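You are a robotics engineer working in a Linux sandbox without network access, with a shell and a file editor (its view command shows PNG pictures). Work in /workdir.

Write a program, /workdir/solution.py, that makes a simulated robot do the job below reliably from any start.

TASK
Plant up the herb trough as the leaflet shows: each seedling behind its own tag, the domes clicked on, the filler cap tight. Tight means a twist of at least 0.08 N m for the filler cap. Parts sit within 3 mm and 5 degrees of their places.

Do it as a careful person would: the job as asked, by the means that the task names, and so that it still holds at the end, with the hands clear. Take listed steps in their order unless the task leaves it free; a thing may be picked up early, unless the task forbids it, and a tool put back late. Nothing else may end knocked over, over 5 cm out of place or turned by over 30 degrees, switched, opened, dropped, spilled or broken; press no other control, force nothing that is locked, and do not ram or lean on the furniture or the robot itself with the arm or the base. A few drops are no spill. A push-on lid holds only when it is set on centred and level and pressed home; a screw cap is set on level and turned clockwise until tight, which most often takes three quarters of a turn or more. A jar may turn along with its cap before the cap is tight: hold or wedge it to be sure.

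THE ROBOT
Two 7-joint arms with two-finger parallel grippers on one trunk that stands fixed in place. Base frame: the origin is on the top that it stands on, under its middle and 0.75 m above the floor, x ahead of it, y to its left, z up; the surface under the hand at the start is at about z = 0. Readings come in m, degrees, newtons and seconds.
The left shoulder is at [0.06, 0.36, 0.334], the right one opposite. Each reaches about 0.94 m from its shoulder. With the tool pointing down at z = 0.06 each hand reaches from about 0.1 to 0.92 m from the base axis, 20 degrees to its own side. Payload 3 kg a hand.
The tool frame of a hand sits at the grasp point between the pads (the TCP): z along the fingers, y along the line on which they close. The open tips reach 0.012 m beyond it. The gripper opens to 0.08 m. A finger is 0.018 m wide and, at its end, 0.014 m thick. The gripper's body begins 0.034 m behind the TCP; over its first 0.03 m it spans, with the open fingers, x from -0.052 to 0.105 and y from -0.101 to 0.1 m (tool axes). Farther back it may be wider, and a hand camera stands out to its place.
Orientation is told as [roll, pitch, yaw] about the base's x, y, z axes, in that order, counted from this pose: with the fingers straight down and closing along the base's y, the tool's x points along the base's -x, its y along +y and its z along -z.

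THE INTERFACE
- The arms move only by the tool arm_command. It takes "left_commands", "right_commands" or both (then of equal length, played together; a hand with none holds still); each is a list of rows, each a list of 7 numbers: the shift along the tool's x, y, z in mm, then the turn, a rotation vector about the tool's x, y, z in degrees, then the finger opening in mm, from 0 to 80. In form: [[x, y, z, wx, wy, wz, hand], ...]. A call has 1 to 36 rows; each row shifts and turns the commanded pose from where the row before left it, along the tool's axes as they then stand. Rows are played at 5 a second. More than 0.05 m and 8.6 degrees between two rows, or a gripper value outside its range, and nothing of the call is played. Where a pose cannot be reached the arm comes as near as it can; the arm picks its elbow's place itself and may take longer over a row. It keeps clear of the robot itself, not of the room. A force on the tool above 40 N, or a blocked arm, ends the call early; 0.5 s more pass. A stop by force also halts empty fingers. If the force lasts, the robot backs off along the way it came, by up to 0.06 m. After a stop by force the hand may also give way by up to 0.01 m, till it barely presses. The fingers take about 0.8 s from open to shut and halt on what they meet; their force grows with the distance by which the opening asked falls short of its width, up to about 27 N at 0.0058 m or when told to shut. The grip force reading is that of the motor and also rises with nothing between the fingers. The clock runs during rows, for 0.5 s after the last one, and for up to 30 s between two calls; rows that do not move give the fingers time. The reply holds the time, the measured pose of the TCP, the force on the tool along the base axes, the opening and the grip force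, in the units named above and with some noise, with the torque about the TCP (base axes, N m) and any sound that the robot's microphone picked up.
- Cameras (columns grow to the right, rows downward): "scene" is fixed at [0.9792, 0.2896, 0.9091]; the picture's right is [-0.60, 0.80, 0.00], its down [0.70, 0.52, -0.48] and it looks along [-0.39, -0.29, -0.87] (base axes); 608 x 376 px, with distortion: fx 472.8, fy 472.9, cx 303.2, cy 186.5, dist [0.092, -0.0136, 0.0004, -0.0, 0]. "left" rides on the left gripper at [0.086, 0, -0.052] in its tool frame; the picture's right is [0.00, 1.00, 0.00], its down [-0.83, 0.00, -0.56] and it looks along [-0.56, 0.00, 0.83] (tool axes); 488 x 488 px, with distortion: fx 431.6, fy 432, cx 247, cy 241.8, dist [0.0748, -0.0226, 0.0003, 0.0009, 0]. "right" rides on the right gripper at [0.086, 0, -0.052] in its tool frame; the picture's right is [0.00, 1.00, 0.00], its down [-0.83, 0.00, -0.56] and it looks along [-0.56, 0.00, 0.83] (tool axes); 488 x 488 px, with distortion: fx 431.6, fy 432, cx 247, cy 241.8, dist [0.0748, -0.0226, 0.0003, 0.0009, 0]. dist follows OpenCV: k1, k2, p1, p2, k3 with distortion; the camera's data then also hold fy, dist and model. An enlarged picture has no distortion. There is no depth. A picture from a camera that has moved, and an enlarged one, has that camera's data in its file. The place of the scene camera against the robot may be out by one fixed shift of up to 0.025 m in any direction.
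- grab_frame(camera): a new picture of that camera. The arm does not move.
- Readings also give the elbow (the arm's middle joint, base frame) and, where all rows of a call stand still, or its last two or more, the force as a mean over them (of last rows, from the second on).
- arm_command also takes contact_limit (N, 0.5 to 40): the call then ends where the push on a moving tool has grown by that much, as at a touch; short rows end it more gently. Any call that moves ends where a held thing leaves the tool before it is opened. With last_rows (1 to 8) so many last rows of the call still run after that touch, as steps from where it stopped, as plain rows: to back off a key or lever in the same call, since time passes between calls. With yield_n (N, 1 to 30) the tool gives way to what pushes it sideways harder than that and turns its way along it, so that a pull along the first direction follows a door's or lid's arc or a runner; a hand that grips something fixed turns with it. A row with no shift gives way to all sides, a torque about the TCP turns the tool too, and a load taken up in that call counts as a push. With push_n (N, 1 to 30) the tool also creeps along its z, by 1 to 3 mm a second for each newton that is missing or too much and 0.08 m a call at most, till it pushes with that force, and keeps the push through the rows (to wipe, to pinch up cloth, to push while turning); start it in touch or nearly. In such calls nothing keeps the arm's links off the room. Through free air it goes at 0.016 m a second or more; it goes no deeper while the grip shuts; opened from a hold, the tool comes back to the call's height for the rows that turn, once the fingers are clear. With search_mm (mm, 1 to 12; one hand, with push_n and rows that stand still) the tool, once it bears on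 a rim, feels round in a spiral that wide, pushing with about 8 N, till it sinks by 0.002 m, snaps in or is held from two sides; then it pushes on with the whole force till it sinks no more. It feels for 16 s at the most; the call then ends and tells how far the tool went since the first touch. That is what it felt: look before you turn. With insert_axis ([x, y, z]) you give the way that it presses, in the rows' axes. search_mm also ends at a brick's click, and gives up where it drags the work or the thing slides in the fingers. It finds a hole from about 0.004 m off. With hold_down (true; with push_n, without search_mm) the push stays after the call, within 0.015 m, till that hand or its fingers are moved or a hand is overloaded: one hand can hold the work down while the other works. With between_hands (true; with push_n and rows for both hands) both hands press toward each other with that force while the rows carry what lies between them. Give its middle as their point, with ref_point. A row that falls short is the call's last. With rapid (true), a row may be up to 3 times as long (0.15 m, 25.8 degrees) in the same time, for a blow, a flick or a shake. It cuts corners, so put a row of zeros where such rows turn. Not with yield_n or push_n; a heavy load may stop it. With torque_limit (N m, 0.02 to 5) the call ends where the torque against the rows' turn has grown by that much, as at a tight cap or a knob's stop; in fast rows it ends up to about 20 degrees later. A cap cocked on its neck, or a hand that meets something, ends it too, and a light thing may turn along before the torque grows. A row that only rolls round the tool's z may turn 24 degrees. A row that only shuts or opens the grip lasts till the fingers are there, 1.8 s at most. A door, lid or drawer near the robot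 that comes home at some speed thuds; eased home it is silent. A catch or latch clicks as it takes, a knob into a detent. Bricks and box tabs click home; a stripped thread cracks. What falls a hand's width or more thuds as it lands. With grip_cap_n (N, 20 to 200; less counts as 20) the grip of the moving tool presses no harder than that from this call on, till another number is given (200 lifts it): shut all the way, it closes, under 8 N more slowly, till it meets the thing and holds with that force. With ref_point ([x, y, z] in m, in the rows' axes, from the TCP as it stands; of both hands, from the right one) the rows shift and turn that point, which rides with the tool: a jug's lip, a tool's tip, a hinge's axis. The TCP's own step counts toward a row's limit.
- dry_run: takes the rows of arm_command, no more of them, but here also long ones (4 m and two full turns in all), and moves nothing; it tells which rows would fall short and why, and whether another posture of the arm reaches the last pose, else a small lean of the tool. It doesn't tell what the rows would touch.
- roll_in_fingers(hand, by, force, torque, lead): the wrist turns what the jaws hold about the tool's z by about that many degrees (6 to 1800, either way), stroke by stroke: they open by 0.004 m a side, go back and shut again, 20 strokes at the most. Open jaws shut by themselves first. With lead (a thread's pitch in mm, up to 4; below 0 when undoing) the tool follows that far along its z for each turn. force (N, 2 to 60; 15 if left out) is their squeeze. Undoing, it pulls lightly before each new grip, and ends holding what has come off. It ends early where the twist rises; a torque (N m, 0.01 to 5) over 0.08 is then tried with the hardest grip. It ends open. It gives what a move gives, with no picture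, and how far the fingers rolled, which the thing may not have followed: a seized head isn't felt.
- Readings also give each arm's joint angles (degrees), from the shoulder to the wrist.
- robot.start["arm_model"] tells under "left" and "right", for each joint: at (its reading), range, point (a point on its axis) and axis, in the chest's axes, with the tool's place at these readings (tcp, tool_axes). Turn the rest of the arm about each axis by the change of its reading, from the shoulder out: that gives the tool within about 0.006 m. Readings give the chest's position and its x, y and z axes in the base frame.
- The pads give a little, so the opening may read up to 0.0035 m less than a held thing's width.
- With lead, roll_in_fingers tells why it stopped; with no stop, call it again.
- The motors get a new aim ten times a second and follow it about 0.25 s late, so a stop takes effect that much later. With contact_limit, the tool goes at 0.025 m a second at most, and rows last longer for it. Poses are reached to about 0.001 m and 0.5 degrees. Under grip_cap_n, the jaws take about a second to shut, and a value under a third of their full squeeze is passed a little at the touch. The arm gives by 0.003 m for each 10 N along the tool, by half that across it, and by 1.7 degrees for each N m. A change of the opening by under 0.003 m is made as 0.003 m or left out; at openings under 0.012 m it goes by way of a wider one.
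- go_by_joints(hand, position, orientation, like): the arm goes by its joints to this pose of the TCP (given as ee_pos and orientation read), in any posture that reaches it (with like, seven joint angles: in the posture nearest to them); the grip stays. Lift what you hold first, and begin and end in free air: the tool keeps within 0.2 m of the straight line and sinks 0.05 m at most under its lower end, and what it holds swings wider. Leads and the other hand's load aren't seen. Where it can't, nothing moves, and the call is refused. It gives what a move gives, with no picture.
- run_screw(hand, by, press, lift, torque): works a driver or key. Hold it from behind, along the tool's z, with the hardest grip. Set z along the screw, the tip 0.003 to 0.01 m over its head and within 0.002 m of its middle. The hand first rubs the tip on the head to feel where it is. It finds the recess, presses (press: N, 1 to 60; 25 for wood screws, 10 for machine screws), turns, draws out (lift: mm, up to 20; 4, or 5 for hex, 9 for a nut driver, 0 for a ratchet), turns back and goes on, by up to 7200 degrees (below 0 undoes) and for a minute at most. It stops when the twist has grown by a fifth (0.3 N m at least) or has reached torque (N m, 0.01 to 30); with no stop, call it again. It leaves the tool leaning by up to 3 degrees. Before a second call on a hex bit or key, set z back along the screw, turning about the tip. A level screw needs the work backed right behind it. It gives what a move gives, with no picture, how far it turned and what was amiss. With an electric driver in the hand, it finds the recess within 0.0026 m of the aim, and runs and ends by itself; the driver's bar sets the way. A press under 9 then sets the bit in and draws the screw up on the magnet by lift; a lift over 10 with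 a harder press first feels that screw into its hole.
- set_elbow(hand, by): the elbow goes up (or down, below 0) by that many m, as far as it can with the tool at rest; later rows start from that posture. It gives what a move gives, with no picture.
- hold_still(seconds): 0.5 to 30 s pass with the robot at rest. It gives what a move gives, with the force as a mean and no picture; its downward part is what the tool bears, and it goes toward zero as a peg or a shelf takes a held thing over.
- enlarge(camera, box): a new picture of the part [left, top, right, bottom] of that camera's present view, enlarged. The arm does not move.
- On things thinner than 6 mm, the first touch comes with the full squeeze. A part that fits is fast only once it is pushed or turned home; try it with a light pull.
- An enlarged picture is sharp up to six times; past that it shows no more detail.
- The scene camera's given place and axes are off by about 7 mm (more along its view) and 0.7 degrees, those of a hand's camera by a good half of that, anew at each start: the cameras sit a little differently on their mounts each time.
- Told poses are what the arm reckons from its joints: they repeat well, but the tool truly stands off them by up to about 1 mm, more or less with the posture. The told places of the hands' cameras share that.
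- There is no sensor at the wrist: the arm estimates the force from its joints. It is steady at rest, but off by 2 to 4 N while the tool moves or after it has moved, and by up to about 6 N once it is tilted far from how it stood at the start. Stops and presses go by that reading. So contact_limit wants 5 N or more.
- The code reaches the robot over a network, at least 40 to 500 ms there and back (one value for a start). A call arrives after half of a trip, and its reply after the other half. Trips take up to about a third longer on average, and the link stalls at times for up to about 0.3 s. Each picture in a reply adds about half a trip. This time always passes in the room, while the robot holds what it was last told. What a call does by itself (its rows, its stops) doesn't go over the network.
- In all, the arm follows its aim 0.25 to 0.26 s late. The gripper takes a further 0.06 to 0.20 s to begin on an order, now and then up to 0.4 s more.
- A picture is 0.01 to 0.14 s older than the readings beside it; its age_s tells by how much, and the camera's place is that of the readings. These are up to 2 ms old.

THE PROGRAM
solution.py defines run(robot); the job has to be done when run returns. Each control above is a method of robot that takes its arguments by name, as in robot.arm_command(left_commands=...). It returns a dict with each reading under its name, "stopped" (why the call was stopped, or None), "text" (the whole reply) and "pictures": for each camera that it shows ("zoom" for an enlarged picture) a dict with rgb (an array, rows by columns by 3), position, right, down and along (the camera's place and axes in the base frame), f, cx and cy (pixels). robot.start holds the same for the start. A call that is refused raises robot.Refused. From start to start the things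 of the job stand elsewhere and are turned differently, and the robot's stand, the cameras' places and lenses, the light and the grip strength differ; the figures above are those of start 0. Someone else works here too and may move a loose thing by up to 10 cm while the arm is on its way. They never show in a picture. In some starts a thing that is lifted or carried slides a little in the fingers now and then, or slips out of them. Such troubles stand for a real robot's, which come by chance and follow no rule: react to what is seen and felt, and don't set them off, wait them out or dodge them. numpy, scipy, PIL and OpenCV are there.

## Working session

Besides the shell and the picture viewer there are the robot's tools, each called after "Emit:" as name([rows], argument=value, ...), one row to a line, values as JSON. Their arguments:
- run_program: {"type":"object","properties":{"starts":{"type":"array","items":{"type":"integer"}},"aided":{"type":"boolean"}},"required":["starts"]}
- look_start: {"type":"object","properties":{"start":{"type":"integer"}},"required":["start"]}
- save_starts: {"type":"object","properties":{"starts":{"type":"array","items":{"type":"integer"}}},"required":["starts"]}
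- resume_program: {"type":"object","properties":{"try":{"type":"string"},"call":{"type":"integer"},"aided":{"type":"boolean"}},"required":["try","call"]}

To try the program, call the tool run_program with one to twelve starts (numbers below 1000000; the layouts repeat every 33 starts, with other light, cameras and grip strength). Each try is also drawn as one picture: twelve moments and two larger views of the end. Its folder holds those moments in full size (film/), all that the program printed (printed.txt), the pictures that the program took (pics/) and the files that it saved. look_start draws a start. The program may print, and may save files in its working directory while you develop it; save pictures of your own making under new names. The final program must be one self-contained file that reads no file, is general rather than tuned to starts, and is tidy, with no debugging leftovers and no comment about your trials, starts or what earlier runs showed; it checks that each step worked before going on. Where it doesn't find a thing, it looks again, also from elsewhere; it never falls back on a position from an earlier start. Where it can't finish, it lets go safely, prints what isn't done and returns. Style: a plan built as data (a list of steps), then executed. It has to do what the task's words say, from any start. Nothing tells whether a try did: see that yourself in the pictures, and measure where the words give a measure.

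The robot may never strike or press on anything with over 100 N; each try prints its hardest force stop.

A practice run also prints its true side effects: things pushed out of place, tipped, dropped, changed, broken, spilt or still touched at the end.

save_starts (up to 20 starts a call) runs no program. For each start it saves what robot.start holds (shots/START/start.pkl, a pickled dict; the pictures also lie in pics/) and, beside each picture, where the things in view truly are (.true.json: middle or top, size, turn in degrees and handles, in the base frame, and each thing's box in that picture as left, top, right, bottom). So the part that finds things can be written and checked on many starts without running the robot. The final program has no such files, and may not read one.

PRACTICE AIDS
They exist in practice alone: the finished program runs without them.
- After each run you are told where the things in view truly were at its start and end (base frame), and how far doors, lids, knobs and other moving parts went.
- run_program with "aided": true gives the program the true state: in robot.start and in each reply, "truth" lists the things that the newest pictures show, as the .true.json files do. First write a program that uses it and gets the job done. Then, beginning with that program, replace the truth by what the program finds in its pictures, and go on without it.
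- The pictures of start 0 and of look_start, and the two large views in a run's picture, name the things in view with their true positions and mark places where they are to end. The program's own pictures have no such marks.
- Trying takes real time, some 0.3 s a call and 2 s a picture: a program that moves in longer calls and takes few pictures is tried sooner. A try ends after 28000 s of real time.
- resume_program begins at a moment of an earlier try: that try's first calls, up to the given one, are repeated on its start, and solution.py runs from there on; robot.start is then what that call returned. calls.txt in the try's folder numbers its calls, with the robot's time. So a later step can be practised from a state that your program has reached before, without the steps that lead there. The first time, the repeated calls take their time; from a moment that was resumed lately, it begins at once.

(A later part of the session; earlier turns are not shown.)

```bash
cd /workdir && sed -n 341,660p src/e_job.py; cat dev_wrap.py
```

```text
                  for place in self.approaches(arm, arm.load, target, tools, arm.hold.openings[1])]
        for merit, place in sorted(places, key=lambda place: -place[0]):
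            if merit > -np.inf and arm.can_reach(shift(z=70) @ place, place):
                return place @ arm.grasp
        raise Trouble(f"the place for the {arm.load.kind.name} is out of reach")

    def put_back(self, arm):
        """Sets the held thing down where it was picked up, or after a hand-over on a free spot."""
        if arm.origin is None:
            arm.origin = self.best_turn(arm, self.scene.free_spots(arm.load))
        self.set_down(arm, arm.origin)

    def better_rests(self, thing, handling):
        """Lists of poses on free spots: standing ones, then lying ones that are easy to pick from."""
        def ease(pose):
            hold = handling.passing
            tools = [hold.tool(spin, hold.leans[0]) for spin in hold.spins or level_spins(pose)]
            return max(merit for arm in self.arms
                       for merit, _ in self.approaches(arm, thing, pose, tools, hold.openings[0]))

        shape, spots = thing.shape, self.scene.free_spots(thing)
        if spots and not thing.kind.standing:
            yield spots
        if spots and tilt_of(thing.pose) > 45:
            lying = shape.laid(shape.fallen @ shift(*-shape.middle), 0)
            yield sorted((spot @ turn(z=yaw) @ lying for spot in spots[:3] for yaw in ALL_ROUND[::2]),
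                         key=ease)[-14:]

    def make_room(self, thing):
        """Moves a thing that can't be taken as it rests, or else the nearest one in its way."""
        near = [other for other in self.scene.known() if other.state == "loose" and other.kind.patch
                and other.shape is not other.kind.standing and apart(other.pose, thing.pose) < 140]
        for mover in sorted(near, key=lambda other: apart(other.pose, thing.pose)):
            handling = next(step.handling for step in PLAN if step.part == mover.kind.name)
            for targets, hold in itertools.product(self.better_rests(mover, handling),
                                                   handling.shifting):
                with suppress(OutOfReach):
                    grip, target = self.choose(mover, hold, targets)
                    self.pick(grip)
                    return self.set_down(grip.arm, target)
        self.shunned.clear()
        raise OutOfReach(f"the {thing.kind.name} is out of reach")

    def stand_up(self, thing, handling):
        """Takes a fallen thing with one hand and then, in its hold for fitting, with the other."""
        if not handling.passing or tilt_of(thing.pose) < 45:
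            raise OutOfReach(f"the {thing.kind.name} has not fallen over")
        grip, _ = self.choose(thing, handling.passing)
        self.pick(grip)
        return self.hand_over(grip.arm, handling.fitting)

    def fetch(self, thing, step):
        """Gets the thing into a hand, ready to be set in; gives the arm and the seated pose."""
        for _ in range(5):
            with suppress(OutOfReach):
                grip, target = self.choose(thing, step.handling.fitting, [self.seat(step)])
                self.pick(grip)
                return grip.arm, target
            try:
                arm = self.stand_up(thing, step.handling)
                if thing.kind.standing:
                    return arm, self.best_turn(arm, [self.seat(step)])
                self.put_back(arm)
            except OutOfReach:
                self.make_room(thing)
            self.locate(thing)
        raise OutOfReach(f"the {thing.kind.name} is out of reach")

    # ---- fitting a part

    def pots_at(self, pose):
        return [pot for pot in self.scene.known()
                if pot.shape is POT and pot.state == "seated" and apart(pot.pose, pose) < 10]

    def seat(self, step):
        """The pose in which the step's part belongs; seedlings and domes go by their pot."""
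        if step.part == "deck":
            return self.scene.trough.pose @ shift(*step.seat)
        pose = self.scene.deck.pose @ shift(*step.seat)
        for pot in self.pots_at(pose):
            pose[:2, 3] = carry(pot.pose, [0, 0, 48])[:2]
        return pose

    def aim(self, arm, step, spin):
        """Looks at the held part and at its seat, and gives the tool pose that would seat it."""
        view, scene = arm.look(), self.scene
        self.sight_load(arm, view)
        if arm.load is not scene.deck:
            self.sight_deck(view)
        for pot in self.pots_at(self.seat(step)):
            sighting = fit(view, POT, pot.pose, leeway((1, 1, 0.1), 0.1),
                           scene.known(pot, scene.trough))
            if sighting.score > 0.6 and sighting.outline.seen > 0.25:
                pot.pose = sighting.pose
        return self.seat(step) @ turn(z=spin) @ inv(arm.grasp)

    def set_in(self, arm, step, spin, bias):
        """Brings the held part over its seat and into it, off by the bias along the line of sight."""
        depth, play = step.handling.depth, step.handling.play
        self.travel(arm, shift(z=depth + 25) @ self.seat(step) @ turn(z=spin) @ inv(arm.grasp))
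        for _ in range(4):
            goal = self.aim(arm, step, spin) @ shift(x=bias)
            over = shift(z=depth + 5) @ goal
            off = (over @ arm.grasp - arm.load.pose)[:3, 3]
            if norm(off[:2]) < play and norm(off) < 3 and swing_between(over, arm.pose) < 1.2:
                break
            arm.move(over)
        step.handling.fasten(self, arm, goal)

    def rest_in(self, arm, goal):
        """Lowers a part until it rests in its seat."""
        if not arm.lower(shift(z=7) @ goal, 3.0, 7):
            arm.lower(shift(z=-1.5) @ goal, 1.0, 6)
        for reach in (2.5, 4.0):
            if arm.pose[2, 3] - goal[2, 3] > 2.2:
                arm.jiggle(reach, reach / 3, 6)
        self.expect_at(arm, goal, 3.0)

    def plant(self, arm, goal):
        """Lowers a seedling onto the floor of its pot without pressing it."""
        arm.lower(shift(z=0.5) @ goal, 2.5, 6)
        self.expect_at(arm, goal, 8.0)

    def push_in(self, arm, goal):
        """Pushes a tag's stem down its socket, feeling for the slot if it meets the rim."""
        if arm.lower(shift(z=11) @ goal, 0.8, 6):
            arm.play([arm.pose] * 3, push_n=10, search_mm=4)
        self.expect_at(arm, goal, 15.0)
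        arm.lower(at_height(arm.pose, goal[2, 3] - 5), 1.2, 14)
        self.expect_at(arm, goal, 8.0)

    def click_on(self, arm, goal):
        """Presses a dome onto its pot, giving way sideways, until it is heard to snap."""
        arm.lower(shift(z=14) @ goal, 4.0, 7)
        self.expect_at(arm, goal, 18.0)
        for press in (lambda: arm.lower(shift(z=-3) @ goal, 1.0, 6),
                      lambda: arm.play([arm.pose] * 8, push_n=20, yield_n=2),
                      lambda: arm.play([arm.pose] * 8, push_n=29, yield_n=2),
                      lambda: arm.lower(shift(z=-25) @ arm.pose, 1.0, 34)):
            press()
            if "snap" in arm.text:
                arm.play([shift(z=GIVE * max(arm.force[2], 0.0)) @ arm.pose] * 2)
                return
            self.expect_at(arm, goal, 7.0)
        raise Stuck("the dome did not snap on")

    def screw_on(self, arm, goal):
        """Sets the cap on the neck and turns it until the twist shows that it is tight."""
        arm.lower(shift(z=3) @ goal, 0.8, 6)
        self.expect_at(arm, goal, 7.5)
        turned = arm.roll(by=900, torque=0.14, lead=3)
        if "torque asked" not in arm.stopped:
            turned += arm.roll(by=900, torque=0.14, lead=3)
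        if "torque asked" not in arm.stopped or turned < 240:
            arm.roll(by=-900, lead=-3)
            arm.grip(0)
            raise Stuck("the cap did not run down its thread and come tight")

    @staticmethod
    def expect_at(arm, goal, within):
        if arm.pose[2, 3] - goal[2, 3] > within:
            raise Stuck(f"the {arm.load.kind.name} did not go down into its seat")

    def sits(self, view, thing, step):
        """Whether the picture shows the part in its seat."""
        scene = self.scene
        if thing is scene.deck:
            sighting = fit_afresh(view, DECK, self.seat(step), leeway(4, 2), (), reach=8)
        else:
            self.sight_deck(view)
            sighting = fit(view, thing.shape, self.seat(step), leeway((1, 1, 0.5), 1.5),
                           scene.known(thing, scene.trough))
        level = at_height(upright(sighting.pose), self.seat(step)[2, 3])
        raised = abs(carry(sighting.pose - level, thing.shape.corners)[:, 2]).max()
        if sighting.score < 0.45 or raised > 2.8 or paint_share(sighting, thing.kind) < 0.06:
            return False
        thing.pose, thing.state = level, "seated"
        return True

    def check_seated(self, arm, thing, step):
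        if not (self.sits(arm.look(), thing, step)
                or self.sits(self.view_from_above(thing.pose, 300), thing, step)):
            raise Trouble(f"the {thing.kind.name} does not sit in its place")

    def fit_part(self, step):
        """One attempt at a step."""
        scene = self.scene
        spare = [thing for thing in scene.things
                 if thing.kind.name == step.part and thing.state == "loose"]
        thing = min(spare, key=self.bother)
        if thing is scene.deck:
            self.locate(thing)
        for arm in self.arms:
            if arm.trim is None and (thing is not scene.deck or arm is self.nearest_arm(thing.pose)):
                self.calibrate(arm)
        if thing is scene.deck:
            self.locate_trough()
        else:
            self.locate(thing)
        arm, target = self.fetch(thing, step)
        spin = yaw_of(inv(self.seat(step)) @ target)
        for bias in BIASES:
            try:
                self.set_in(self.call_on(arm), step, spin, bias)
                break
            except Stuck as trouble:
                if bias == BIASES[-1]:
                    raise
                print(f"{step.part}: {trouble}")
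                arm.move(shift(z=step.handling.depth + 10) @ arm.pose)
                if isinstance(trouble, Strayed):
                    self.locate_trough()
        self.let_go(arm, 130 if thing is scene.deck else 60)
        self.check_seated(arm, thing, step)

    def bother(self, thing):
        """Ranks like parts: first one that is on the trough, then standing ones, near ones first."""
        if thing.pose is None or thing is self.scene.deck:
            return np.inf
        return (apart(thing.pose, self.scene.deck.pose) + 1000 * (tilt_of(thing.pose) > 45)
                - 2000 * aloft(thing.shape, thing.pose))

    def recover(self):
        """After trouble: gets the hands up and clear, and puts back what is held."""
        for arm in sorted(self.arms, key=lambda arm: bool(arm.load)):
            with suppress(*self.troubles):
                if arm.pose[2, 3] < 300:
                    arm.move(shift(z=50) @ arm.pose if arm.load else arm.pose @ shift(z=-50))
            with suppress(Trouble):
                if arm.load:
                    self.sight_load(arm, arm.look())
            if arm.load:
                self.put_back(arm)

    def carry_out(self, step):
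        self.shunned.clear()
        for attempt in range(ATTEMPTS):
            try:
                if attempt:
                    self.recover()
                    self.locate_trough()
                self.fit_part(step)
                return True
            except self.troubles as trouble:
                print(f"{step.part}: {trouble}")
        with suppress(*self.troubles):
            self.recover()
        return False

    def withdraw(self):
        for arm in self.arms:
            with suppress(*self.troubles):
                self.travel(arm, arm.rest)


def level_spins(pose):
    """The tool's yaws on a round thing; on a fallen one the fingers have to close level."""
    if abs(tilt_of(pose) - 90) > 45:
        return ALL_ROUND
    return heading(pose[2, :2]) + np.array([0, 180])


def settled(sighting, last, hold):
    """A measured pose, without the slight tilt and the spin that a round thing can't show."""
    pose = sighting.pose
    if not hold.spins:
        pose = pose @ turn(z=yaw_of(inv(pose) @ last))
    return upright(pose) if tilt_of(pose) < 5 and sighting.shape is not DECK else pose


# ---------------------------------------------------------------- the plan

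DECKS = Handling(Job.rest_in, 6, 0.8, Hold((15, HOLE_Y, 3), (30, 24), (2, 8), spins=(90, -90)))
CAPS = Handling(
    Job.screw_on, 9.2, 0.8, Hold((0, 0, 5.5), (39, 46), (25, 32)),
    [Hold((0, 0, 8), (39, 39), (25, 32), both_ways(0, 20, 40)),
     Hold((0, 0, 11), (39, 39), (25, 32)), Hold((0, 0, -1), (39, 39), (25, 32), both_ways(90))],
    Hold((0, 0, 0), (39, 39), (25, 32), (-110, -130)))
POTS = Handling(
    Job.rest_in, 38.5, 1.5, Hold((0, 0, 45.5), (66, 58), (44, 52.5), both_ways(0, 15, 30)),
    [Hold((0, 0, 45.5), (62, 58), (44, 52.5), both_ways(0, 15, 30, 45)),
     Hold((0, 0, 10), (54, 50), (31, 42), both_ways(60, 75, 90))],
    Hold((0, 0, 9), (54, 50), (31, 42), (-90, -105)))
SEEDLINGS = Handling(
    Job.plant, 26.5, 1.2, Hold((0, 0, 28.5), (48, 41), (24, 33)),
    [Hold((0, 0, 28.5), (42, 41), (24, 33), both_ways(0, 20, 40)),
     Hold((0, 0, 8), (46, 41), (24, 33), both_ways(60, 75, 90, 110))],
    Hold((0, 0, 8), (46, 41), (24, 33), (-105, -125)))
TAGS = Handling(
    Job.push_in, 17, 0.7, Hold((0, 0, 24), (20, 12), (0.7, 4.2), spins=(0, 180)),
    [Hold((0, 0, 19), (52, 50), (35, 43), (-90, 90), (90, -90), bite=3),
     Hold((0, 0, -3), (20, 20), (4.5, 10), (-90, 90), (90, -90), bite=3)],
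    Hold((0, 0, -3), (20, 20), (4.5, 10), (-90,), (90, -90), bite=3))
DOMES = Handling(
    Job.click_on, 52, 0.9, Hold((0, 0, 72), (34, 30), (9.5, 16)),
    [Hold((0, 0, 72), (34, 34), (9.5, 16), both_ways(0, 25, 45, 55, 65, 75, 88, 100))],
    Hold((0, 0, 22), (70, 66), (48, 58), (-90, -105, -120)))

PLAN = [
    Step("deck", (0, 0, DECK_LEVEL), DECKS),
    Step("filler cap", (NECK_X, HOLE_Y, 1), CAPS),
    *(Step("pot", (x, HOLE_Y, -38.5), POTS) for x in HOLES.values()),
    *(Step(f"{herb} seedling", (x, HOLE_Y, -12), SEEDLINGS) for herb, x in HOLES.items()),
    *(Step(f"{herb} tag", (x, SOCKET_Y, -9), TAGS) for herb, x in HOLES.items()),
    *(Step("dome", (x, HOLE_Y, 4), DOMES) for x in HOLES.values()),
]


def run(robot):
    job = Job(robot)
    with suppress(*job.troubles):
        job.survey(job.scene.things)
    left_over = list(itertools.dropwhile(job.carry_out, PLAN))
    job.withdraw()
    print("Not done: " + ", ".join(step.part for step in left_over) if left_over else "All done.")


# ---- development wrapper
import pickle, time, traceback, builtins
np.set_printoptions(precision=1, suppress=True, linewidth=200)
_f = open('log.txt', 'w'); _D = dict(n=0, quiet=0, truth={}, t0=time.time(), t=0); _P = open('log.pkl', 'wb')
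def _log(*a): _f.write(' '.join(map(str, a)) + '\n'); _f.flush()
def print(*a): _log('PRINT', *a); builtins.print(_D['n'], *a)
def _ps(p): return f'{p[:3,3]} y{yaw_of(p):.1f} l{lean_and_yaw(p)[0][:2]}'
class _Robot:
    def __init__(s, r): s.r = r; s.start = r.start; s.Refused = r.Refused
    def __getattr__(s, name):
        def call(**k):
            _D['n'] += 1
            try: r = getattr(s.r, name)(**k)
            except Exception as e: _log('   ', _D['n'], name, 'REFUSED', e); raise
            side = k.get('hand') or k.get('camera') or ('left' if 'left_commands' in k else 'right')
            if name == 'dry_run': _log('   ', _D['n'], 'dry', r['text']); return r
            _D['t'] = r.get('time', _D['t'])
            if r.get('pictures'): _D['truth'] = r.get('truth') or []; _D['pic'] = _D['n']
            if name == 'arm_command' or name not in ('grab_frame', 'enlarge'):
                ex = [l for l in r['text'].split('\n') if not l.startswith(('left_', 'right_', 'time', 'chest')) and l.strip() and 'truth' not in l and 'joints allow' not in l]
                _log('   ', _D['n'], name[:4], side[0], len(k.get(side + '_commands', '')), {a: b for a, b in k.items() if 'commands' not in a} or '', np.array(r[side + '_ee_pos']) * 1000, np.array(r[side + '_orientation']), 'F', np.array(r[side + '_contact_force']), 'w%.1f g%.1f' % (r[side + '_grip_width'] * 1000, r[side + '_grip_force']), ' | '.join(ex)[:300])
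            return r
        return call
_look = Arm.look
def _look2(arm, *a, **k):
    v = _look(arm, *a, **k); v.n = _D['n']
    pic = dict(v.picture); pic['rgb'] = cv2.imencode('.png', pic['rgb'])[1]
    pickle.dump(dict(what='pic', n=v.n, side=arm.side, pic=pic, pose=arm.pose, width=arm.width, trim=arm.trim, truth=_D['truth'], things=[(t.kind.name, _sn(t.shape), t.pose, t.state) for t in _D['job'].scene.things]), _P); _P.flush()
    if arm.load: _log('  held', v.n, _tr(arm.load.shape, arm.load.pose))
    return v
Arm.look = _look2
def _sn(shape):
    for k in KINDS.values():
        if shape is k.shape: return k.name
        if shape is k.standing: return k.name + '+'
    return 'rack' if shape is RACK else 'pinched' if shape is PINCHED else 'knob'
def _tr(shape, pose):
    shape = {PINCHED: SEEDLING, KNOB: DOME}.get(shape, shape)
    word = _sn(shape).strip('+').split()[-1].replace('pot', 'wick')
    c = carry(pose, KINDS[_sn(shape).strip('+')].shape.middle) if _sn(shape) not in ('?', 'rack') else pose[:3, 3]
    q = [t for t in _D['truth'] if word in t['name'] and 'leaflet' not in t['name']]
    if not q: return ''
    t = min(q, key=lambda t: norm(c - np.array(t['centre']) * 1000))
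    return f"ERR {c - np.array(t['centre']) * 1000} ty{t['yaw']:.0f} tt{t['tilt']}"
_fit = fit
def fit(view, shape, guess, prior, others=(), reach=0.0):
    s = _fit(view, shape, guess, prior, others, reach)
    if not _D['quiet']:
        _log('  fit', getattr(view, 'n', 0), _sn(shape), '%.2f %.2f n%d' % (s.score, s.outline.seen, len(s.outline.points)), _ps(s.pose), 'd', (s.pose - guess)[:3, 3], _tr(shape, s.pose))
        pickle.dump(dict(what='fit', n=getattr(view, 'n', 0), shape=_sn(shape), guess=guess, prior=prior, reach=reach, others=[(_sn(o.shape), o.pose) for o in others], pose=s.pose, score=s.score, ctx=_D.get('ctx')), _P)
    return s
def _wrap(cls, name, quiet=False, after=None):
    f = getattr(cls, name)
    def g(self, *a, **k):
        _log('>', name, *[x.part + str(x.seat) if isinstance(x, Step) else x.kind.name if isinstance(x, Thing) else x.side if isinstance(x, Arm) else f'{x.arm.side} {x.thing.kind.name} at{x.hold.at[2]} lean{180 - tilt_of(x.grasp):.0f}' for x in a if isinstance(x, (Step, Thing, Arm, Grip))], 't%.0f r%.0f' % (_D['t'], time.time() - _D['t0']))
        _D['quiet'] += quiet; old = _D.get('ctx'); _D['ctx'] = name
        try: r = f(self, *a, **k)
        finally: _D['quiet'] -= quiet; _D['ctx'] = old
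        if after: after(self, r)
        return r
    setattr(cls, name, g)
def _scene(sc, r):
    last = _D.setdefault('last', {})
    for t in sc.things:
        o = last.get(t)
        if (o is None) != (t.pose is None) or (o is not None and t.state == 'loose' and norm(o - t.pose) > 12): _log('  scene', t.kind.name, None if t.pose is None else _ps(t.pose))
        last[t] = t.pose
    if sc.missing(): _log('  missing', [t.kind.name for t in sc.missing()])
_wrap(Scene, 'take_in', True, _scene)
_wrap(Job, 'calibrate', after=lambda j, r: _log('  trims', [None if a.trim is None else (a.trim[:3, 3], turn_of(a.trim).round(2).tolist()) for a in j.arms]))
for _n in ('fit_part', 'choose', 'pick', 'make_room', 'put_back', 'hand_over', 'set_down', 'set_in', 'check_seated', 'recover', 'sight_load', 'inspect', 'put_down'):
    if hasattr(Job, _n): _wrap(Job, _n)
_init = Job.__init__
def _init2(self, r): _D['job'] = self; _init(self, r)
Job.__init__ = _init2
_play = Arm.play
def _play2(arm, poses, **k):
    _play(arm, poses, **k)
    if 0: _log('  off', (arm.pose - poses[-1])[:3, 3], turn_of(arm.pose @ inv(poses[-1])))
Arm.play = _play2
import io
def _statics():
    d = {'k' + n: k for n, k in KINDS.items()}
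    d.update({'s' + n: k.shape for n, k in KINDS.items()}); d.update({'t' + n: k.standing for n, k in KINDS.items() if k.standing}); d['rack'] = RACK
    return d
class _Pk(pickle.Pickler):
    def persistent_id(s, o):
        if isinstance(o, (Kind, Shape)): return next(n for n, v in _statics().items() if v is o)
class _Up(pickle.Unpickler):
    def persistent_load(s, n): return _statics()[n]
_carry_out = Job.carry_out
def _save(job, step, name=None):
    i = [k for k, s in enumerate(PLAN) if s is step][0]
    st = dict(job.robot.start); st['pictures'] = {k: {a: b for a, b in p.items() if a != 'rgb'} for k, p in st['pictures'].items()}
    with open(f'state{name or i}.pkl', 'wb') as f:
        _Pk(f).dump(dict(i=i, n=_D['n'], drops=dict(_D.get('drops', {})), start=st, things=[vars(t) for t in job.scene.things], scene={k: v for k, v in vars(job.scene).items() if k not in ('things', 'trough', 'deck', 'leaflet')}, arms={s: {k: v for k, v in vars(a).items() if k not in ('robot', 'hold')} for s, a in enumerate(job.arms)}))
    return i
_fit_part = Job.fit_part
def _fit_part2(job, step): _save(job, step, f"c{_D['n']}"); _log('SAVE', f"c{_D['n']}"); return _fit_part(job, step)
Job.fit_part = _fit_part2
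def _carry2(job, step):
    i = _save(job, step)
    _log('STEP', i, step.part, 'call', _D['n'], 't%.0f r%.0f' % (_D['t'], time.time() - _D['t0']))
    if i > _D.get('stop', 99): raise SystemError('dev stop')
    return _carry_out(job, step)
Job.carry_out = _carry2
_run = run
def _resume(robot, blob):
    s = _Up(io.BytesIO(blob)).load(); robot.start = s['start']; _D['n'] = s['n']; _D['drops'] = s.get('drops', {}) if 'redrop' not in _D else _D['redrop']
    job = Job(robot)
    while len(job.scene.things) < len(s['things']): job.scene.things.append(Thing(None, None))
    for t, v in zip(job.scene.things, s['things']): vars(t).update(v)
    vars(job.scene).update(s['scene'])
    for k, v in s['arms'].items(): vars(job.arms[k]).update(v)
    if 'hook' in _D: return _D['hook'](job)
    print([st.part for st in itertools.dropwhile(job.carry_out, PLAN[s['i']:])]); job.withdraw()
def run(robot):
    try: _resume(_Robot(robot), _D['blob']) if 'blob' in _D else _run(_Robot(robot))
    except Exception: _log(traceback.format_exc()); builtins.print('CRASH', traceback.format_exc().splitlines()[-1][:150])
```

```bash
cd /workdir && cat t_p.py; ls runs | tail -12; python t_p.py runs/032* runs/033* | cut -c1-170 | head -80; cat t_lib.py; cat cfg.py; cat x_cfg.py | head -60; cat res.sh
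```

```text
import re,glob,sys
for f in sorted(sum((glob.glob(f'runs/{int(r):03d}_start*/log.txt') for r in sys.argv[1:]),[])):
    L=open(f).read().split('\n');out=[]
    for i,l in enumerate(L):
        if l.startswith('> pick') and 'seedling' in l:
            seq=[];on=False
            for m in L[i+1:]:
                if m.startswith(('> sight_load','PRINT')): break
                w=re.search(r' w([\d.]+) g([\d.]+)',m)
                if not w: continue
                if 'contact_limit\': 8' in m: seq=[];continue
                if 'contact_limit\': 30' in m: seq.append('^')
                seq.append(w[1]+('/'+w[2] if float(w[1])<32.2 else '')+('!' if 'stopped' in m else ''))
            if '^' in seq: k=seq.index('^');out.append(f'{k}:'+' '.join(seq[0 if k>8 else max(0,k-2):]))
    if out: print(f[5:-8].replace('_start','/'),' | '.join(out))
032_start3
032_start4
032_start5
032_start9
033_start1
033_start10
033_start16
033_start17
033_start2
033_start20
033_start6
033_start8
import pickle,time,types
exec(''.join(open('src/'+f).read() for f in ('a_head.py','b_shapes.py','c_vision.py')))
from mont import mont
np.set_printoptions(precision=2,suppress=True,linewidth=170)
def L(s,r='011'): return pickle.load(open(f'runs/{r}_start{s}/log.pkl','rb'))
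SS=(0,2,5,9,13,21,22,28)
def fingers(pose,width,m):
    out=[]
    for s in(-1,1):
        y=width/2
        pts=np.vstack([box((-9-m,9+m),(y-m,y+14+m),(12+m,)),box((-12-m,12+m),(y-m,y+25+m),(-22,-34))])*(1,s,1)
        out.append(Solid(carry(pose,pts)))
    return out
def view_of(e,trim=None): return View(e['pic'],np.eye(4) if trim is None else trim,fingers(e['pose'],e['width'],8 if trim is None else 1.5))
def shape_of(n):
    if 'leaflet' in n: return None
    for k,s in (('trough',TROUGH),('deck',DECK),('cap',CAP),('wick',POT),('seedling',SEEDLING),('dome',DOME)):
        if k in n: return s
    if 'tag' in n: return KINDS[n].standing
def true_pose(t):
    s=shape_of(t['name']);c=np.array(t['centre'])*1000
    return shift(*c)@turn(z=t['yaw'])@shift(*-s.middle)
def draw(im,sg,k=1):
    o=sg.outline
    if not len(o.points): return
    uv=o.view.project(carry(sg.pose,o.points));ok=(abs(o.misses(sg.pose))<.4+.7/o.scale)&(o.contrast>.2)
    for a,g in zip(uv,ok): cv2.circle(im,tuple(int(round(((x+.5)*k-.5)*8)) for x in a),7,(0,255,0) if g else (255,0,0),-1,cv2.LINE_AA,3)
import json
from mont import load
def start_entries(s):
    st=load(s);out=[]
    for side in('left','right'):
        r,p,y=st[side+'_orientation'];pose=shift(*(1000*np.array(st[side+'_ee_pos'])))@turn(z=y)@turn(y=p)@turn(x=r)@DOWN
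        out.append(dict(tag='start',side=side,pic=st['pictures'][side],pose=pose,width=80,truth=json.load(open(f'shots/{s}/pics/000_{side}.true.json'))['things']))
    return out

def kind_of(n):
    if 'leaflet' in n: return 'leaflet'
    return {'herb trough':'trough','pot deck':'deck','wick pot':'pot','clear dome':'dome'}.get(n,n)
from tab import T
def crop(sg,r=None,k=320,label=''):
    v=sg.outline.view;c=carry(sg.pose,sg.shape.middle);u=v.project(c[None])[0];h=(r or sg.shape.radius*1.25)*v.scale(c);z=k/2/h
    M=np.array([[z,0,k/2-u[0]*z],[0,z,k/2-u[1]*z]])
    im=cv2.warpAffine(v.picture['rgb'],M,(k,k),flags=cv2.INTER_CUBIC);o=sg.outline
    if len(o.points):
        uv=v.project(carry(sg.pose,o.points));ok=(abs(o.misses(sg.pose))<.4+.7/o.scale+o.doubts)
        for a,g,c in zip(uv,ok,o.contrast): cv2.circle(im,tuple(int(round(x*8)) for x in M@np.r_[a,1]),8,((0,255,0) if c>.25 else (0,128,255)) if g and c>.1 else (255,0,0),-1,cv2.LINE_AA,3)
    cv2.putText(im,f'{label} {sg.score:.2f} {o.seen:.2f}',(3,14),0,.45,(255,255,0),1);return im
import glob
def R(run,s):
    f=open(glob.glob(f'runs/{int(run):03d}_start{s}/log.pkl')[0],'rb');pics={};fits=[]
    while True:
        try: e=pickle.load(f)
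        except Exception: break
        if e['what']=='pic': pics[e['n']]=e
        else: fits.append(e)
    return pics,fits
def SH(n): return KNOB if n=='knob' else PINCHED if n in('?','pinched') else RACK if n=='rack' else KINDS[n[:-1]].standing if n.endswith('+') else KINDS[n].shape
def V(e):
    p=dict(e['pic']);p['rgb']=cv2.imdecode(p['rgb'],1)
    return View(p,np.eye(4) if e['trim'] is None else e['trim'],fingers(e['pose'],e['width'],7 if e['trim'] is None else .7))
def OT(f): return [Thing(None,SH(n),p) for n,p in f['others']]
def refit(pics,f): return fit(V(pics[f['n']]),SH(f['shape']),f['guess'],f['prior'],OT(f),f['reach'])
def climb(mk,par,cases,steps=(.4,.2,.2,.1)):
    def val(p):
        sh=mk(**p);tot=0
        for v,g,pr,o in cases:
            s=fit(v,sh,g,pr,o);m=s.outline.misses(s.pose)
            tot+=np.mean(np.clip(s.outline.contrast/.3,0,1)*np.exp(-(m/(.3+s.outline.doubts/2))**2))
        return tot/len(cases)
    best=val(par);print(best)
    for st in steps:
        for k in par:
            for d in(st,-st):
                moved=False
                while True:
                    q={**par,k:round(par[k]+d,2)};b=val(q)
                    if b<=best+5e-4: break
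                    par,best,moved=q,b,True
                if moved: break
        print(round(best,3),par)
    return mk(**par)
exec(open('src/d_arm.py').read()+open('src/e_job.py').read())
def held_test(run,s,quiet=False):
    pics,fits=R(run,s);seen=set();out=[];arm=None
    for f in fits:
        if f['ctx']=='sight_load' and f['n'] not in seen:
            seen.add(f['n']);e=pics[f['n']];nm=[t for t in e['things'] if t[3]=='held'][0][0]
            if arm is None or arm.load is None or arm.load.kind.name!=nm or f['n']-last>6 or e['side']!=pics[last]['side']: arm=types.SimpleNamespace(grasp=inv(e['pose'])@f['guess'],load=Thing(KINDS[nm],KINDS[nm].shape))
            arm.pose=e['pose'];arm.width=e['width'];last=f['n'];v=V(e);arm.load.pose=arm.pose@arm.grasp
            try: Job.sight_load(types.SimpleNamespace(scene=Scene()),arm,v)
            except Trouble as t: out.append((f['n'],nm,None,0,None));continue
            c=carry(arm.load.pose,arm.load.shape.middle);q=[t for t in e['truth'] if kind_of(t['name'])==nm]
            err=min([c-np.array(t['centre'])*1000 for t in q],key=norm) if q else np.zeros(3)
            sg=fit(v,PINCHED if arm.load.shape is SEEDLING else arm.load.shape,arm.load.pose,leeway(.01,.01))
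            out.append((f['n'],nm,err,sg.score,sg))
    return out
import io
def _statics():
    d = {'k' + n: k for n, k in KINDS.items()}
    d.update({'s' + n: k.shape for n, k in KINDS.items()}); d.update({'t' + n: k.standing for n, k in KINDS.items() if k.standing}); d['rack'] = RACK
    return d
class _Up(pickle.Unpickler):
    def persistent_load(s, n): return _statics()[n]
def job_at(run,s,i,n=None):
    st=_Up(open(f'runs/{int(run):03d}_start{s}/state{i}.pkl','rb')).load()
    robot=types.SimpleNamespace(start=st['start'],Refused=KeyboardInterrupt,dry_run=lambda **k:{'text':''})
    job=Job(robot);job.call_on=lambda a:a
    while len(job.scene.things)<len(st['things']): job.scene.things.append(Thing(None,None))
    for t,v in zip(job.scene.things,st['things']): vars(t).update(v)
    vars(job.scene).update(st['scene'])
    for k,v in st['arms'].items(): vars(job.arms[{'left':0,'right':1}.get(k,k)]).update(v)
    if n:
        e=R(run,s)[0];e=e[min(k for k in e if k>=n)]
        for t,v in zip(job.scene.things,e['things']): t.shape,t.pose,t.state=SH(v[1]),v[2],v[3]
    return job
"""cfg.py "{start: dict(only=,drops=,share=)}" -> x_cfg.py"""
import sys,pickle
c=eval(sys.argv[1]);by={str(list(pickle.load(open(f'shots/{s}/start.pkl','rb'))['right_ee_pos'])):v for s,v in c.items()}
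assert len(by)==len(c)
open('x_cfg.py','w').write(open('x_drop.py').read()+f"_D['by']={by!r}\n")

# forced drops: _D['drops'] = {step index: tip angle}, _D['only'] = steps to run; _D['by'] = {start key: settings}
_set_in = Job.set_in
def _set_in2(job, arm, step, spin, bias):
    i = [k for k, s in enumerate(PLAN) if s is step][0]
    rng = np.random.default_rng([i, _D.get('seed', 0), int(1e4 * job.robot.start['left_ee_pos'][0])])
    if i not in _D['drops'] or rng.random() > _D.get('p', 1): return _set_in(job, arm, step, spin, bias)
    tip = _D['drops'].pop(i); share = rng.uniform(*_D.get('share', (0.05, 0.85)))
    def move(*goals):
        route = arm.route(goals, 30.0, ease=True); arm.play(route[:1 + int(share * len(route))])
    arm.move = move
    try: job.travel(arm, shift(z=step.handling.depth + 25) @ job.seat(step) @ turn(z=spin) @ inv(arm.grasp))
    finally: del arm.move
    if tip:
        with suppress(Trouble): arm.move(min((shift(z=15) @ arm.pose @ turn(y=t) for t in (tip, -tip)), key=lambda p: arm.strain(p) + (carry(p, BODY_CORNERS)[:, 2].min() < 90)))
    o = arm.opening; arm.grip(min(80, arm.width + 20)); arm.grip(o)
    raise Trouble(f'DEV DROP {share:.2f}')
Job.set_in = _set_in2
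_co = Job.carry_out
def _co2(job, step):
    i = [k for k, s in enumerate(PLAN) if s is step][0]
    if 'by' in _D:
        cfg = _D.pop('by')[str(list(job.robot.start['right_ee_pos']))]
        if 'blob' in _D: cfg.pop('drops')
        _D.update(cfg)
    if 'only' in _D and i not in _D['only']: return True
    return _co(job, step) or (i > 4 or i == 1) and (print('FAILED', i) or True)
Job.carry_out = _co2
ATTEMPTS = 4
_D['by']={'[0.543, -0.0085, 0.3457]': {'only': (0, 1, 2, 3, 4), 'drops': {1: 50, 2: 50, 3: 0, 4: 0}, 'share': (0.1, 0.6)}, '[0.6902, -0.0929, 0.3264]': {'only': (0, 1, 2, 3, 4), 'drops': {1: 0, 2: 0, 3: 0, 4: 0}, 'share': (0.6, 0.95)}, '[0.6243, -0.1151, 0.255]': {'only': (0, 1, 2, 3), 'drops': {0: 0, 1: 60, 2: 55, 3: 45}, 'share': (0.1, 0.4)}, '[0.5354, -0.02, 0.2615]': {'only': (0, 2, 3, 4, 5, 6, 7), 'drops': {5: 50, 6: 50, 7: 50}, 'share': (0.1, 0.45)}, '[0.6624, -0.0925, 0.3088]': {'only': (0, 2, 3, 4, 5, 6, 7), 'drops': {5: 0, 6: 0, 7: 0}, 'share': (0.55, 0.95)}, '[0.5988, 0.0279, 0.3141]': {'only': (0, 8, 9, 10), 'drops': {8: 0, 9: 0, 10: 0}, 'share': (0.05, 0.5)}, '[0.6487, -0.0809, 0.3193]': {'only': (0, 8, 9, 10), 'drops': {8: 0, 9: 0, 10: 0}, 'share': (0.55, 0.95)}, '[0.6563, -0.0675, 0.3254]': {'only': (0, 2, 3, 4, 11, 12, 13), 'drops': {11: 0, 12: 0, 13: 0}, 'share': (0.5, 0.95)}}
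#!/bin/sh
# res.sh run start step [stop] [extra.py]: dev build that resumes at that step
cd /workdir; d=$(ls -d runs/$(printf %03d $1)_start$2)
./build.sh dev $5
python - <<PY
import base64
b=open('$d/state$3.pkl','rb').read()
open('solution.py','a').write(f"import base64\n_D['blob']=base64.b64decode({base64.b64encode(b)!r})\n_D['stop']=${4:-99}\n")
PY
echo $d; grep "^STEP $3 " $d/log.txtTraceback (most recent call last):
  File "/workdir/t_p.py", line 2, in <module>
    for f in sorted(sum((glob.glob(f'runs/{int(r):03d}_start*/log.txt') for r in sys.argv[1:]),[])):
                    ~~~^^^^^^^^^^^^^^^^^^^^^^^^^^^^^^^^^^^^^^^^^^^^^^^^^^^^^^^^^^^^^^^^^^^^^^^^^^^
  File "/workdir/t_p.py", line 2, in <genexpr>
    for f in sorted(sum((glob.glob(f'runs/{int(r):03d}_start*/log.txt') for r in sys.argv[1:]),[])):
                                           ~~~^^^
ValueError: invalid literal for int() with base 10: 'runs/032_start0'
```

```bash
cd /workdir && python t_p.py 32 33 | cut -c1-400; cat t_why.py; cat mv.py; cat l3.py
```

```text
032/0 9:35.8 32.0/0.7 35.8 32.0/0.2 36.2 32.0/0.8 36.2 31.4/0.6! 31.4/0.2 ^ 31.4/0.4 31.4/0.6 | 7:30.4/1.5 30.1/1.2 ^ 30.1/0.7 30.1/0.9 | 3:30.4/1.2 30.4/1.2 ^ 30.4/1.8 30.4/0.7
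032/11 3:30.3/2.5 30.3/1.3 ^ 30.3/1.5 30.3/2.2 | 5:30.3/2.7 30.3/2.1 ^ 30.3/1.7 30.3/1.2 | 5:30.3/1.6 30.3/1.6 ^ 30.3/1.5 30.3/2.0
032/12 15:36.0 32.0/1.1 36.0 32.0/0.0 35.6 32.0/0.6 36.0 32.0/0.0 36.0 32.0/0.0 36.0 32.0/0.1 36.0 31.2/0.3 31.2/0.4 ^ 31.2/0.7 31.2/0.5 | 13:36.0 32.0/1.0 36.0 32.0/0.0 36.0 32.0/0.0 36.0 32.0/0.3 36.0 32.0/0.7 36.0 31.2/0.1 31.2/0.6 ^ 31.2/1.0 31.2/1.1 | 7:31.6/1.2 31.6/0.7 ^ 31.6/0.9 31.6/1.8
032/13 3:30.5/1.4 30.5/1.6 ^ 30.5/1.4 30.5/2.1 | 3:30.5/1.8 30.2/1.8 ^ 30.2/1.2 30.2/1.6 | 5:30.5/2.7 30.5/1.5 ^ 30.5/1.6 30.4/1.6
032/14 5:30.5/1.8 30.5/1.3 ^ 30.5/2.2 30.5/1.7 | 5:30.5/1.3 30.5/1.7 ^ 30.5/1.6 30.5/1.6 | 3:30.5/2.0 30.5/2.3 ^ 30.5/1.7 30.5/1.8
032/18 5:30.6/1.5 30.4/1.9 ^ 30.4/1.4 30.4/1.6 | 5:30.6/2.0 30.4/2.0 ^ 30.4/1.3 30.4/1.6 | 5:30.6/2.7 30.2/1.5 ^ 30.2/0.6 30.2/1.3
032/22 7:30.4/1.9 30.4/1.5 ^ 30.4/2.0 30.4/1.8 | 6:31.1/0.0! 31.5/1.3 ^ 31.1/0.9 31.1/1.4 | 3:30.4/1.7 30.4/1.8 ^ 30.4/2.1 30.4/1.3
032/28 5:30.7/1.4 30.6/1.7 ^ 30.6/1.0 30.6/1.8 | 7:30.8/2.5 30.2/1.6 ^ 30.2/1.7 30.2/1.4 | 12:36.0 32.6 35.7 32.4 36.4 32.3 36.2 32.1/1.9 36.1 28.7/15.6 25.1/13.1! 29.8/2.3 ^ 29.5/1.1 29.6/1.3
032/3 6:30.8/1.4! 30.6/1.5 ^ 30.8/2.2 30.6/1.2 | 3:30.4/2.0 30.4/2.4 ^ 30.4/1.8 30.4/1.8 | 9:36.2 32.6 35.5 31.9/1.2 35.8 32.2 36.2 31.7/1.0! 31.7/0.9 ^ 31.7/1.3 31.7/1.2
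032/4 7:30.1/1.1 30.4/2.3 ^ 30.4/2.0 30.4/1.6 | 6:30.6/1.2! 30.6/1.6 ^ 30.6/1.9 30.6/1.4 | 3:30.1/1.7 30.4/0.9 ^ 30.4/1.4 30.4/0.9
032/5 7:30.4/1.8 30.4/1.2 ^ 30.4/1.5 30.4/1.4 | 13:36.1 32.6 35.4 32.1/2.3 36.1 32.6 35.6 32.1/1.4 36.3 31.9/1.8 35.9 30.1/2.3 30.1/2.4 ^ 29.9/2.2 30.1/2.3 | 9:36.3 31.9/0.1 36.1 32.1/0.8 36.3 32.3 36.3 31.5/1.1 31.7/1.2 ^ 31.5/1.2 31.7/0.2
032/9 5:30.9/2.6 30.3/1.2 ^ 30.3/1.8 30.3/1.5 | 6:30.6/1.3! 30.6/1.1 ^ 30.6/1.3 30.6/1.0 | 3:30.3/1.5 30.3/1.2 ^ 30.3/1.7 30.3/1.8
033/10 8:30.2/2.6 29.8/1.4 ^ 29.8/1.3 29.8/1.0 | 5:30.4/1.6 30.4/1.9 ^ 30.4/1.4 30.4/1.1 | 5:30.4/1.9 30.4/1.3 ^ 30.4/1.6 30.4/1.7 | 5:30.2/1.0 30.2/1.2 ^ 30.2/1.4 30.2/1.3 | 19:36.0 32.8 35.6 32.4 36.4 32.2 36.2 32.0/2.5 36.0 32.8 35.6 32.4 36.4 32.2 36.2 32.0/3.5 36.0 31.8/2.8 31.8/2.5 ^ 31.2/0.3 31.0/0.1 | 5:30.4/2.7 30.4/2.5 ^ 30.4/1.8 30.4/2.0 | 7:30.4/2.0 30.0/1.8 ^ 30.0/1.3 30.0/1.5
033/16 9:36.1 31.9/0.4 36.1 32.3 36.5 32.3 36.5 31.2/0.1 31.2/0.1 ^ 31.2/0.1 31.2/0.0 | 13:36.1 31.9/0.0 36.1 31.9/0.0 36.1 31.9/0.1 36.1 31.9/0.0 36.1 31.9/0.1 36.1 31.2/0.7 31.2/0.5 ^ 31.2/0.4 31.2/0.7 | 5:30.4/2.2! 30.4/1.5 ^ 30.4/2.2 30.4/2.3
033/8 5:30.8/2.7 30.4/1.1 ^ 30.4/0.9 30.4/1.2 | 5:30.4/1.1 30.4/1.0 ^ 30.4/1.1 30.4/0.8 | 3:30.8/3.0 30.6/2.7 ^ 30.6/2.7 30.8/2.7 | 7:30.1/1.4 30.1/1.1 ^ 30.1/1.1 30.1/1.6 | 6:30.6/1.3! 30.6/1.3 ^ 30.6/1.1 30.6/0.9 | 7:30.4/2.3 30.4/2.6 ^ 30.4/2.2 30.4/2.4 | 4:30.8/0.5 30.8/2.0 ^ 31.1/2.4 31.1/2.3 | 5:30.6/2.3 30.4/1.5 ^ 30.1/1.2 30.4/1.9
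from t_lib import *
import sys
def why(job,thing,hold,pose=None,op=0):
    pose=thing.pose if pose is None else pose;rows=[]
    for arm,lean in itertools.product(job.arms,hold.leans):
        for spin in hold.spins or level_spins(pose):
            tool=pose@hold.tool(spin,lean);tilt=tilt_of(tool@DOWN)
            if tilt>80: continue
            rooms=[(min(clearance(p,hand_boxes(hold.openings[op]),carry(o.pose,o.shape.skin)) for p in (tool, tool @ shift(z=-25), tool @ shift(z=-55), shift(z=40) @ tool)),o.kind.name) for o in job.scene.known(thing)]
            r=min(rooms)
            print(f"   {arm.side} at{hold.at[2]} lean{lean} strain{arm.strain(tool):.2f} wt{arm.wrist_turn(tool):.0f} tilt{tilt:.0f} low{carry(tool, BODY_CORNERS)[:, 2].min():.0f} room{r[0]:.1f} {r[1]} wr{norm(job.scene.obstacles(thing)-arm.wrist(tool),axis=1).min():.0f}")
if __name__=='__main__':
  for s,c,n,nm in ((10,'c166',166,'basil seedling'),(10,'c211',211,'chive seedling'),(16,'c174',174,'chive tag'),(17,'c98',98,'basil tag')):
    c=min((f.split('state')[1][:-4] for f in glob.glob(f'runs/033_start{s}/statec*')),key=lambda x:abs(int(x[1:])-n))
    job=job_at(33,s,c);thing=[t for t in job.scene.things if t.kind.name==nm][0];h=[p for p in PLAN if p.part==nm][0].handling
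    print(s,c,nm,thing.pose[:3,3],tilt_of(thing.pose),[p[:2,3] for p in job.scene.free_spots(thing)])
    for hold in [h.passing]+list(h.shifting[:1] if 'tag' in nm else []): why(job,thing,hold)
"""mv.py run start:a-b start:n,n ..."""
from t_lib import *
import sys,os
ims=[];k=float(os.environ.get('K',.75))
for a in sys.argv[2:]:
    s,ns=a.split(':');pics,fits=R(sys.argv[1],s)
    ns=[n for part in ns.split(',') for n in pics if int(part.split('-')[0])<=n<=int(part.split('-')[-1])]
    for n in ns:
        im=cv2.resize(V(pics[n]).picture['rgb'],None,fx=k,fy=k,interpolation=cv2.INTER_AREA);best={}
        for f in fits:
            if f['n']==n and f['score']>=best.get(f['shape'],f)['score']: best[f['shape']]=f
        for f in best.values(): draw(im,refit(pics,f),k)
        cv2.putText(im,f"{s}/{n} "+' '.join(f"{a[-4:]}{f['score']:.2f}" for a,f in best.items()),(3,14),0,.5,(255,255,0),1);ims.append(im)
mont(ims,min(len(ims),int(1960/488/k)),'v/a.png')
"""l3.py run start:a-b ... compact log"""
import re,sys
for a in sys.argv[2:]:
    s,r=a.split(':');lo,hi=map(int,r.split('-'));n=0;out=[];best={}
    for l in open(f'runs/{int(sys.argv[1]):03d}_start{s}/log.txt'):
        m=re.match(r'    (\d+) |  (?:fit|held) (\d+)',l)
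        if m: n=int(m[1] or m[2])
        if not lo<=n<=hi or l.startswith(('  held','> take','> sight','> choose','> fit_p')) or 'every row' in l: continue
        l=re.sub(r' +',' ',l.strip()).replace('[ ','[').replace(' ]',']')
        l=re.sub(r'stopped in row (\d+) \(\w+ hand\): the force on the tool changed by as much as was asked',r'TOUCH\1',l)
        l=re.sub(r'; the commanded pose.*|stops so far: \d+| g[\d.]+| ty-?\d+| n\d+| t\d+ r\d+|\(.*, .*\)','',l).replace("{'contact_limit': ",'{').replace('arm_ ','').replace('. ',' ').replace('.]',']')
        if l.startswith('fit'):
            m=re.match(r'fit (\d+ \D+) ([\d.]+)',l);k=m[1]
            if k in best:
                if float(m[2])>=best[k][0]: out[best[k][1]]=l;best[k][0]=float(m[2])
                continue
            best[k]=[float(m[2]),len(out)]
        out.append(l)
    print('==',a);print('\n'.join(x[:170] for x in out))
```

```bash
cd /workdir && cat runs/033_start16/printed.txt runs/033_start17/printed.txt | cut -c1-160; python l3.py 33 16:60-180 | grep -v '^[0-9]* [lr] ' | cut -c1-150 | head -120
```

```text
76 basil tag: DEV DROP 0.21
165 chive tag: DEV DROP 0.43
171 chive tag: the chive tag is out of reach
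176 chive tag: the chive tag is out of reach
181 chive tag: the chive tag is out of reach
182 FAILED 9
198 red kale tag: DEV DROP 0.31
223 red kale tag: the red kale seedling has slipped out of the fingers
295 red kale tag: the hand met something on its way to the red kale tag
341 All done.
70 basil tag: DEV DROP 0.86
95 basil tag: the basil tag is out of reach
100 basil tag: the basil tag is out of reach
105 basil tag: the basil tag is out of reach
106 FAILED 8
123 chive tag: DEV DROP 0.95
141 chive tag: the fingers did not close on the chive tag
185 red kale tag: DEV DROP 0.66
213 red kale tag: the red kale tag did not go down into its seat
221 red kale tag: the red kale tag did not go down into its seat
229 red kale tag: the red kale tag did not go down into its seat
236 red kale tag: the red kale tag did not go down into its seat
327 red kale tag: the red kale tag is not to be seen
437 red kale tag: the red kale tag is not to be seen
437 FAILED 10
439 All done.
== 16:60-180
> pick left basil tag at24 lean0
fit 65 basil tag+ 0.96 1.00 [595.3 407.3 6] y86.2 l[-0.3 -1] d [0.1 -0 0] ERR [1 -1.6 0] tt0
fit 68 basil tag+ 0.94 1.00 [595.1 407.7 6] y86.1 l[-0 -0.4] d [0 -0 0] ERR [1 -1.3 0] tt0
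fit 73 basil tag 0.81 0.40 [594.9 407.2 52.3] y86.0 l[-0.2 -0.2] d [0.2 0 -1.9] ERR [0.8 -1.7 1.3] tt0
PRINT basil tag: DEV DROP 0.21
> recover
fit 78 basil tag 0.08 0.51 [591.5 363.8 109.7] y85.8 l[-0.4 -0.5] d [0.6 -0 0.1] ERR [3.4 39.9 103.7] tt0
fit 80 deck 1.00 1.00 [524.5 11.6 61.1] y85.4 l[-0.1 0.1] d [-0.1 0.1 -0.1] ERR [-0.5 -1.4 1.1] tt0
SAVE c80
scene basil tag [588.6 365.2 8.2] y86.3 l[5.7 92.2]
scene basil tag [595.1 407.7 6] y86.1 l[-0 0]
> make_room basil tag
> pick left basil tag at19 lean90
fit 86 basil tag 0.93 1.00 [589.2 365.6 7.5] y86.1 l[6 92.6] d [0 -0 -0] ERR [1.2 -0.7 -0.4] tt90
fit 88 basil tag 0.92 1.00 [589.3 365.6 7.3] y86.4 l[5.6 92] d [0 -0 -0] ERR [1.3 -0.6 -0.4] tt90
fit 94 basil tag 0.88 0.78 [589.5 365.6 51.9] y86.6 l[5.7 91.9] d [-0.1 0.2 0.1] ERR [1.4 -0.5 0.2] tt90
> set_down left
fit 97 basil tag 0.87 0.79 [358.1 -219.7 43.3] y-89.8 l[0.3 -89.8] d [0.1 -0 0] ERR [-0.9 -0.8 0.4] tt88
fit 99 basil tag 0.87 0.79 [359.4 -219.8 16.7] y-89.7 l[0.4 -89.8] d [0.1 -0 0.1] ERR [-0.6 -0.8 0.8] tt88
scene basil tag [358.3 -219.7 3.3] y-90.2 l[-0.2 -94.8]
> pick left basil tag at-3 lean90
fit 112 basil tag 0.93 1.00 [357.6 -220.3 2.9] y-90.4 l[-0.7 -92.9] d [-0.7 -0.6 -6.7] ERR [-0.3 -1.2 -0.1] tt90
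fit 115 basil tag 0.87 0.69 [358.5 -220.2 3.7] y-90.0 l[-0.5 -92.7] d [-0.3 0 -0.4] ERR [0.6 -1.1 0.8] tt90
fit 120 basil tag 0.84 0.09 [360.3 -220.3 48.6] y-89.9 l[-0.1 -104.9] d [-0 -0 -3.2] ERR [2 -1.3 -1.2] tt90
> hand_over left
fit 122 basil tag 0.86 0.09 [519.7 -182 239.5] y0.5 l[50.9 0] d [-0 -0 -0] ERR [-0.3 -0.7 -2.5] tt36
fit 125 basil tag 0.75 0.65 [521.5 -179.1 242.8] y1.7 l[47.5 1.3] d [0.9 0.7 -0.9] ERR [1.9 3.9 1.6] tt36
fit 128 basil tag 0.87 0.65 [523.4 -177.5 242.7] y2.2 l[48.4 3.8] d [1.1 0.9 -0.3] ERR [4.5 4.3 1.3] tt36
fit 134 basil tag 0.87 0.47 [522.2 -176.7 241.8] y2.7 l[48.6 4.1] d [-0.2 0.5 -0.1] ERR [3.4 3.1 -2.7] tt48
> set_in right basil tag
fit 138 basil tag 0.90 0.44 [556.6 -81 93.9] y84.8 l[0 -0] d [0.2 -0.1 -0.2] ERR [0.6 3.9 -4.1] tt3
fit 138 deck 1.00 0.54 [525 12.8 60.8] y85.7 l[-0 0.1] d [0.4 1.2 -0.2] ERR [-0 -0.2 0.8] tt0
fit 140 basil tag 0.91 0.44 [556.5 -80.4 74.5] y85.9 l[-0.2 0.4] d [-0 0 -0.1] ERR [0.7 3.6 -3.5] tt3
fit 140 deck 0.97 0.44 [524.7 12.9 60.8] y85.7 l[0 0.1] d [-0.3 0.1 0] ERR [-0.3 -0.1 0.8] tt0
fit 142 basil tag 0.87 0.43 [555.8 -79 72.9] y85.3 l[0.2 0.1] d [0 0 -0] ERR [0.9 3.9 -4.1] tt4
fit 142 deck 0.99 0.44 [524.8 13 60.8] y85.7 l[0.1 0.1] d [0.1 0.1 -0.1] ERR [-0.2 -0 0.8] tt0
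> check_seated right basil tag basil tag
fit 147 deck 1.00 0.57 [524.8 11.5 60.8] y85.5 l[0.1 0.1] d [-0 -1.4 -0] ERR [-0.2 0.5 0.8] tt0
fit 147 basil tag 0.94 0.87 [555.6 -81.5 51.5] y86.5 l[0.3 -0.3] d [-0 -0.4 -0.1] ERR [0.5 0.4 0.5] tt0
STEP 9 chive tag call 147
SAVE c147
> pick left chive tag at24 lean0
fit 154 chive tag+ 0.97 1.00 [582.5 237.9 6] y86.3 l[0.1 0.7] d [-0.1 0 0] ERR [0.7 -1.1 0] tt0
fit 157 chive tag+ 0.99 1.00 [583.3 238 6] y86.3 l[-0 -1.4] d [0.3 -0 -0] ERR [0.9 -1 -0] tt0
fit 162 chive tag 0.87 0.39 [584.7 237.8 52.2] y86.4 l[-0.1 -0.2] d [0.2 -0.3 0.9] ERR [0.6 -1.1 1.2] tt0
PRINT chive tag: DEV DROP 0.43
> recover
fit 167 chive tag 0.30 0.53 [574 140.5 124.2] y86.0 l[-0 -0] d [-1.4 0.1 -2.9] ERR [19 2.6 80.2] tt90
fit 169 deck 0.97 0.97 [524.4 10.4 60.8] y85.2 l[0.1 0.1] d [-0.5 -1.2 -0] ERR [-0.6 -0.6 0.8] tt0
SAVE c169
scene chive tag [573.4 138.4 58.1] y-98.5 l[2.8 -76.9]
scene chive tag [583.3 238 6] y86.3 l[-0 0]
> make_room chive tag
PRINT chive tag: the chive tag is out of reach
> recover
fit 174 deck 0.98 0.96 [524.1 10.3 60.6] y85.2 l[0 0.1] d [-0.2 -0.1 -0.1] ERR [-0.9 -0.7 0.6] tt0
SAVE c174
> make_room chive tag
PRINT chive tag: the chive tag is out of reach
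> recover
fit 179 deck 0.98 0.95 [524.3 10.4 60.7] y85.2 l[0 0.1] d [0.1 0.1 0] ERR [-0.7 -0.6 0.7] tt0
SAVE c179
> make_room chive tag
PRINT chive tag: the chive tag is out of reach
> recover
```

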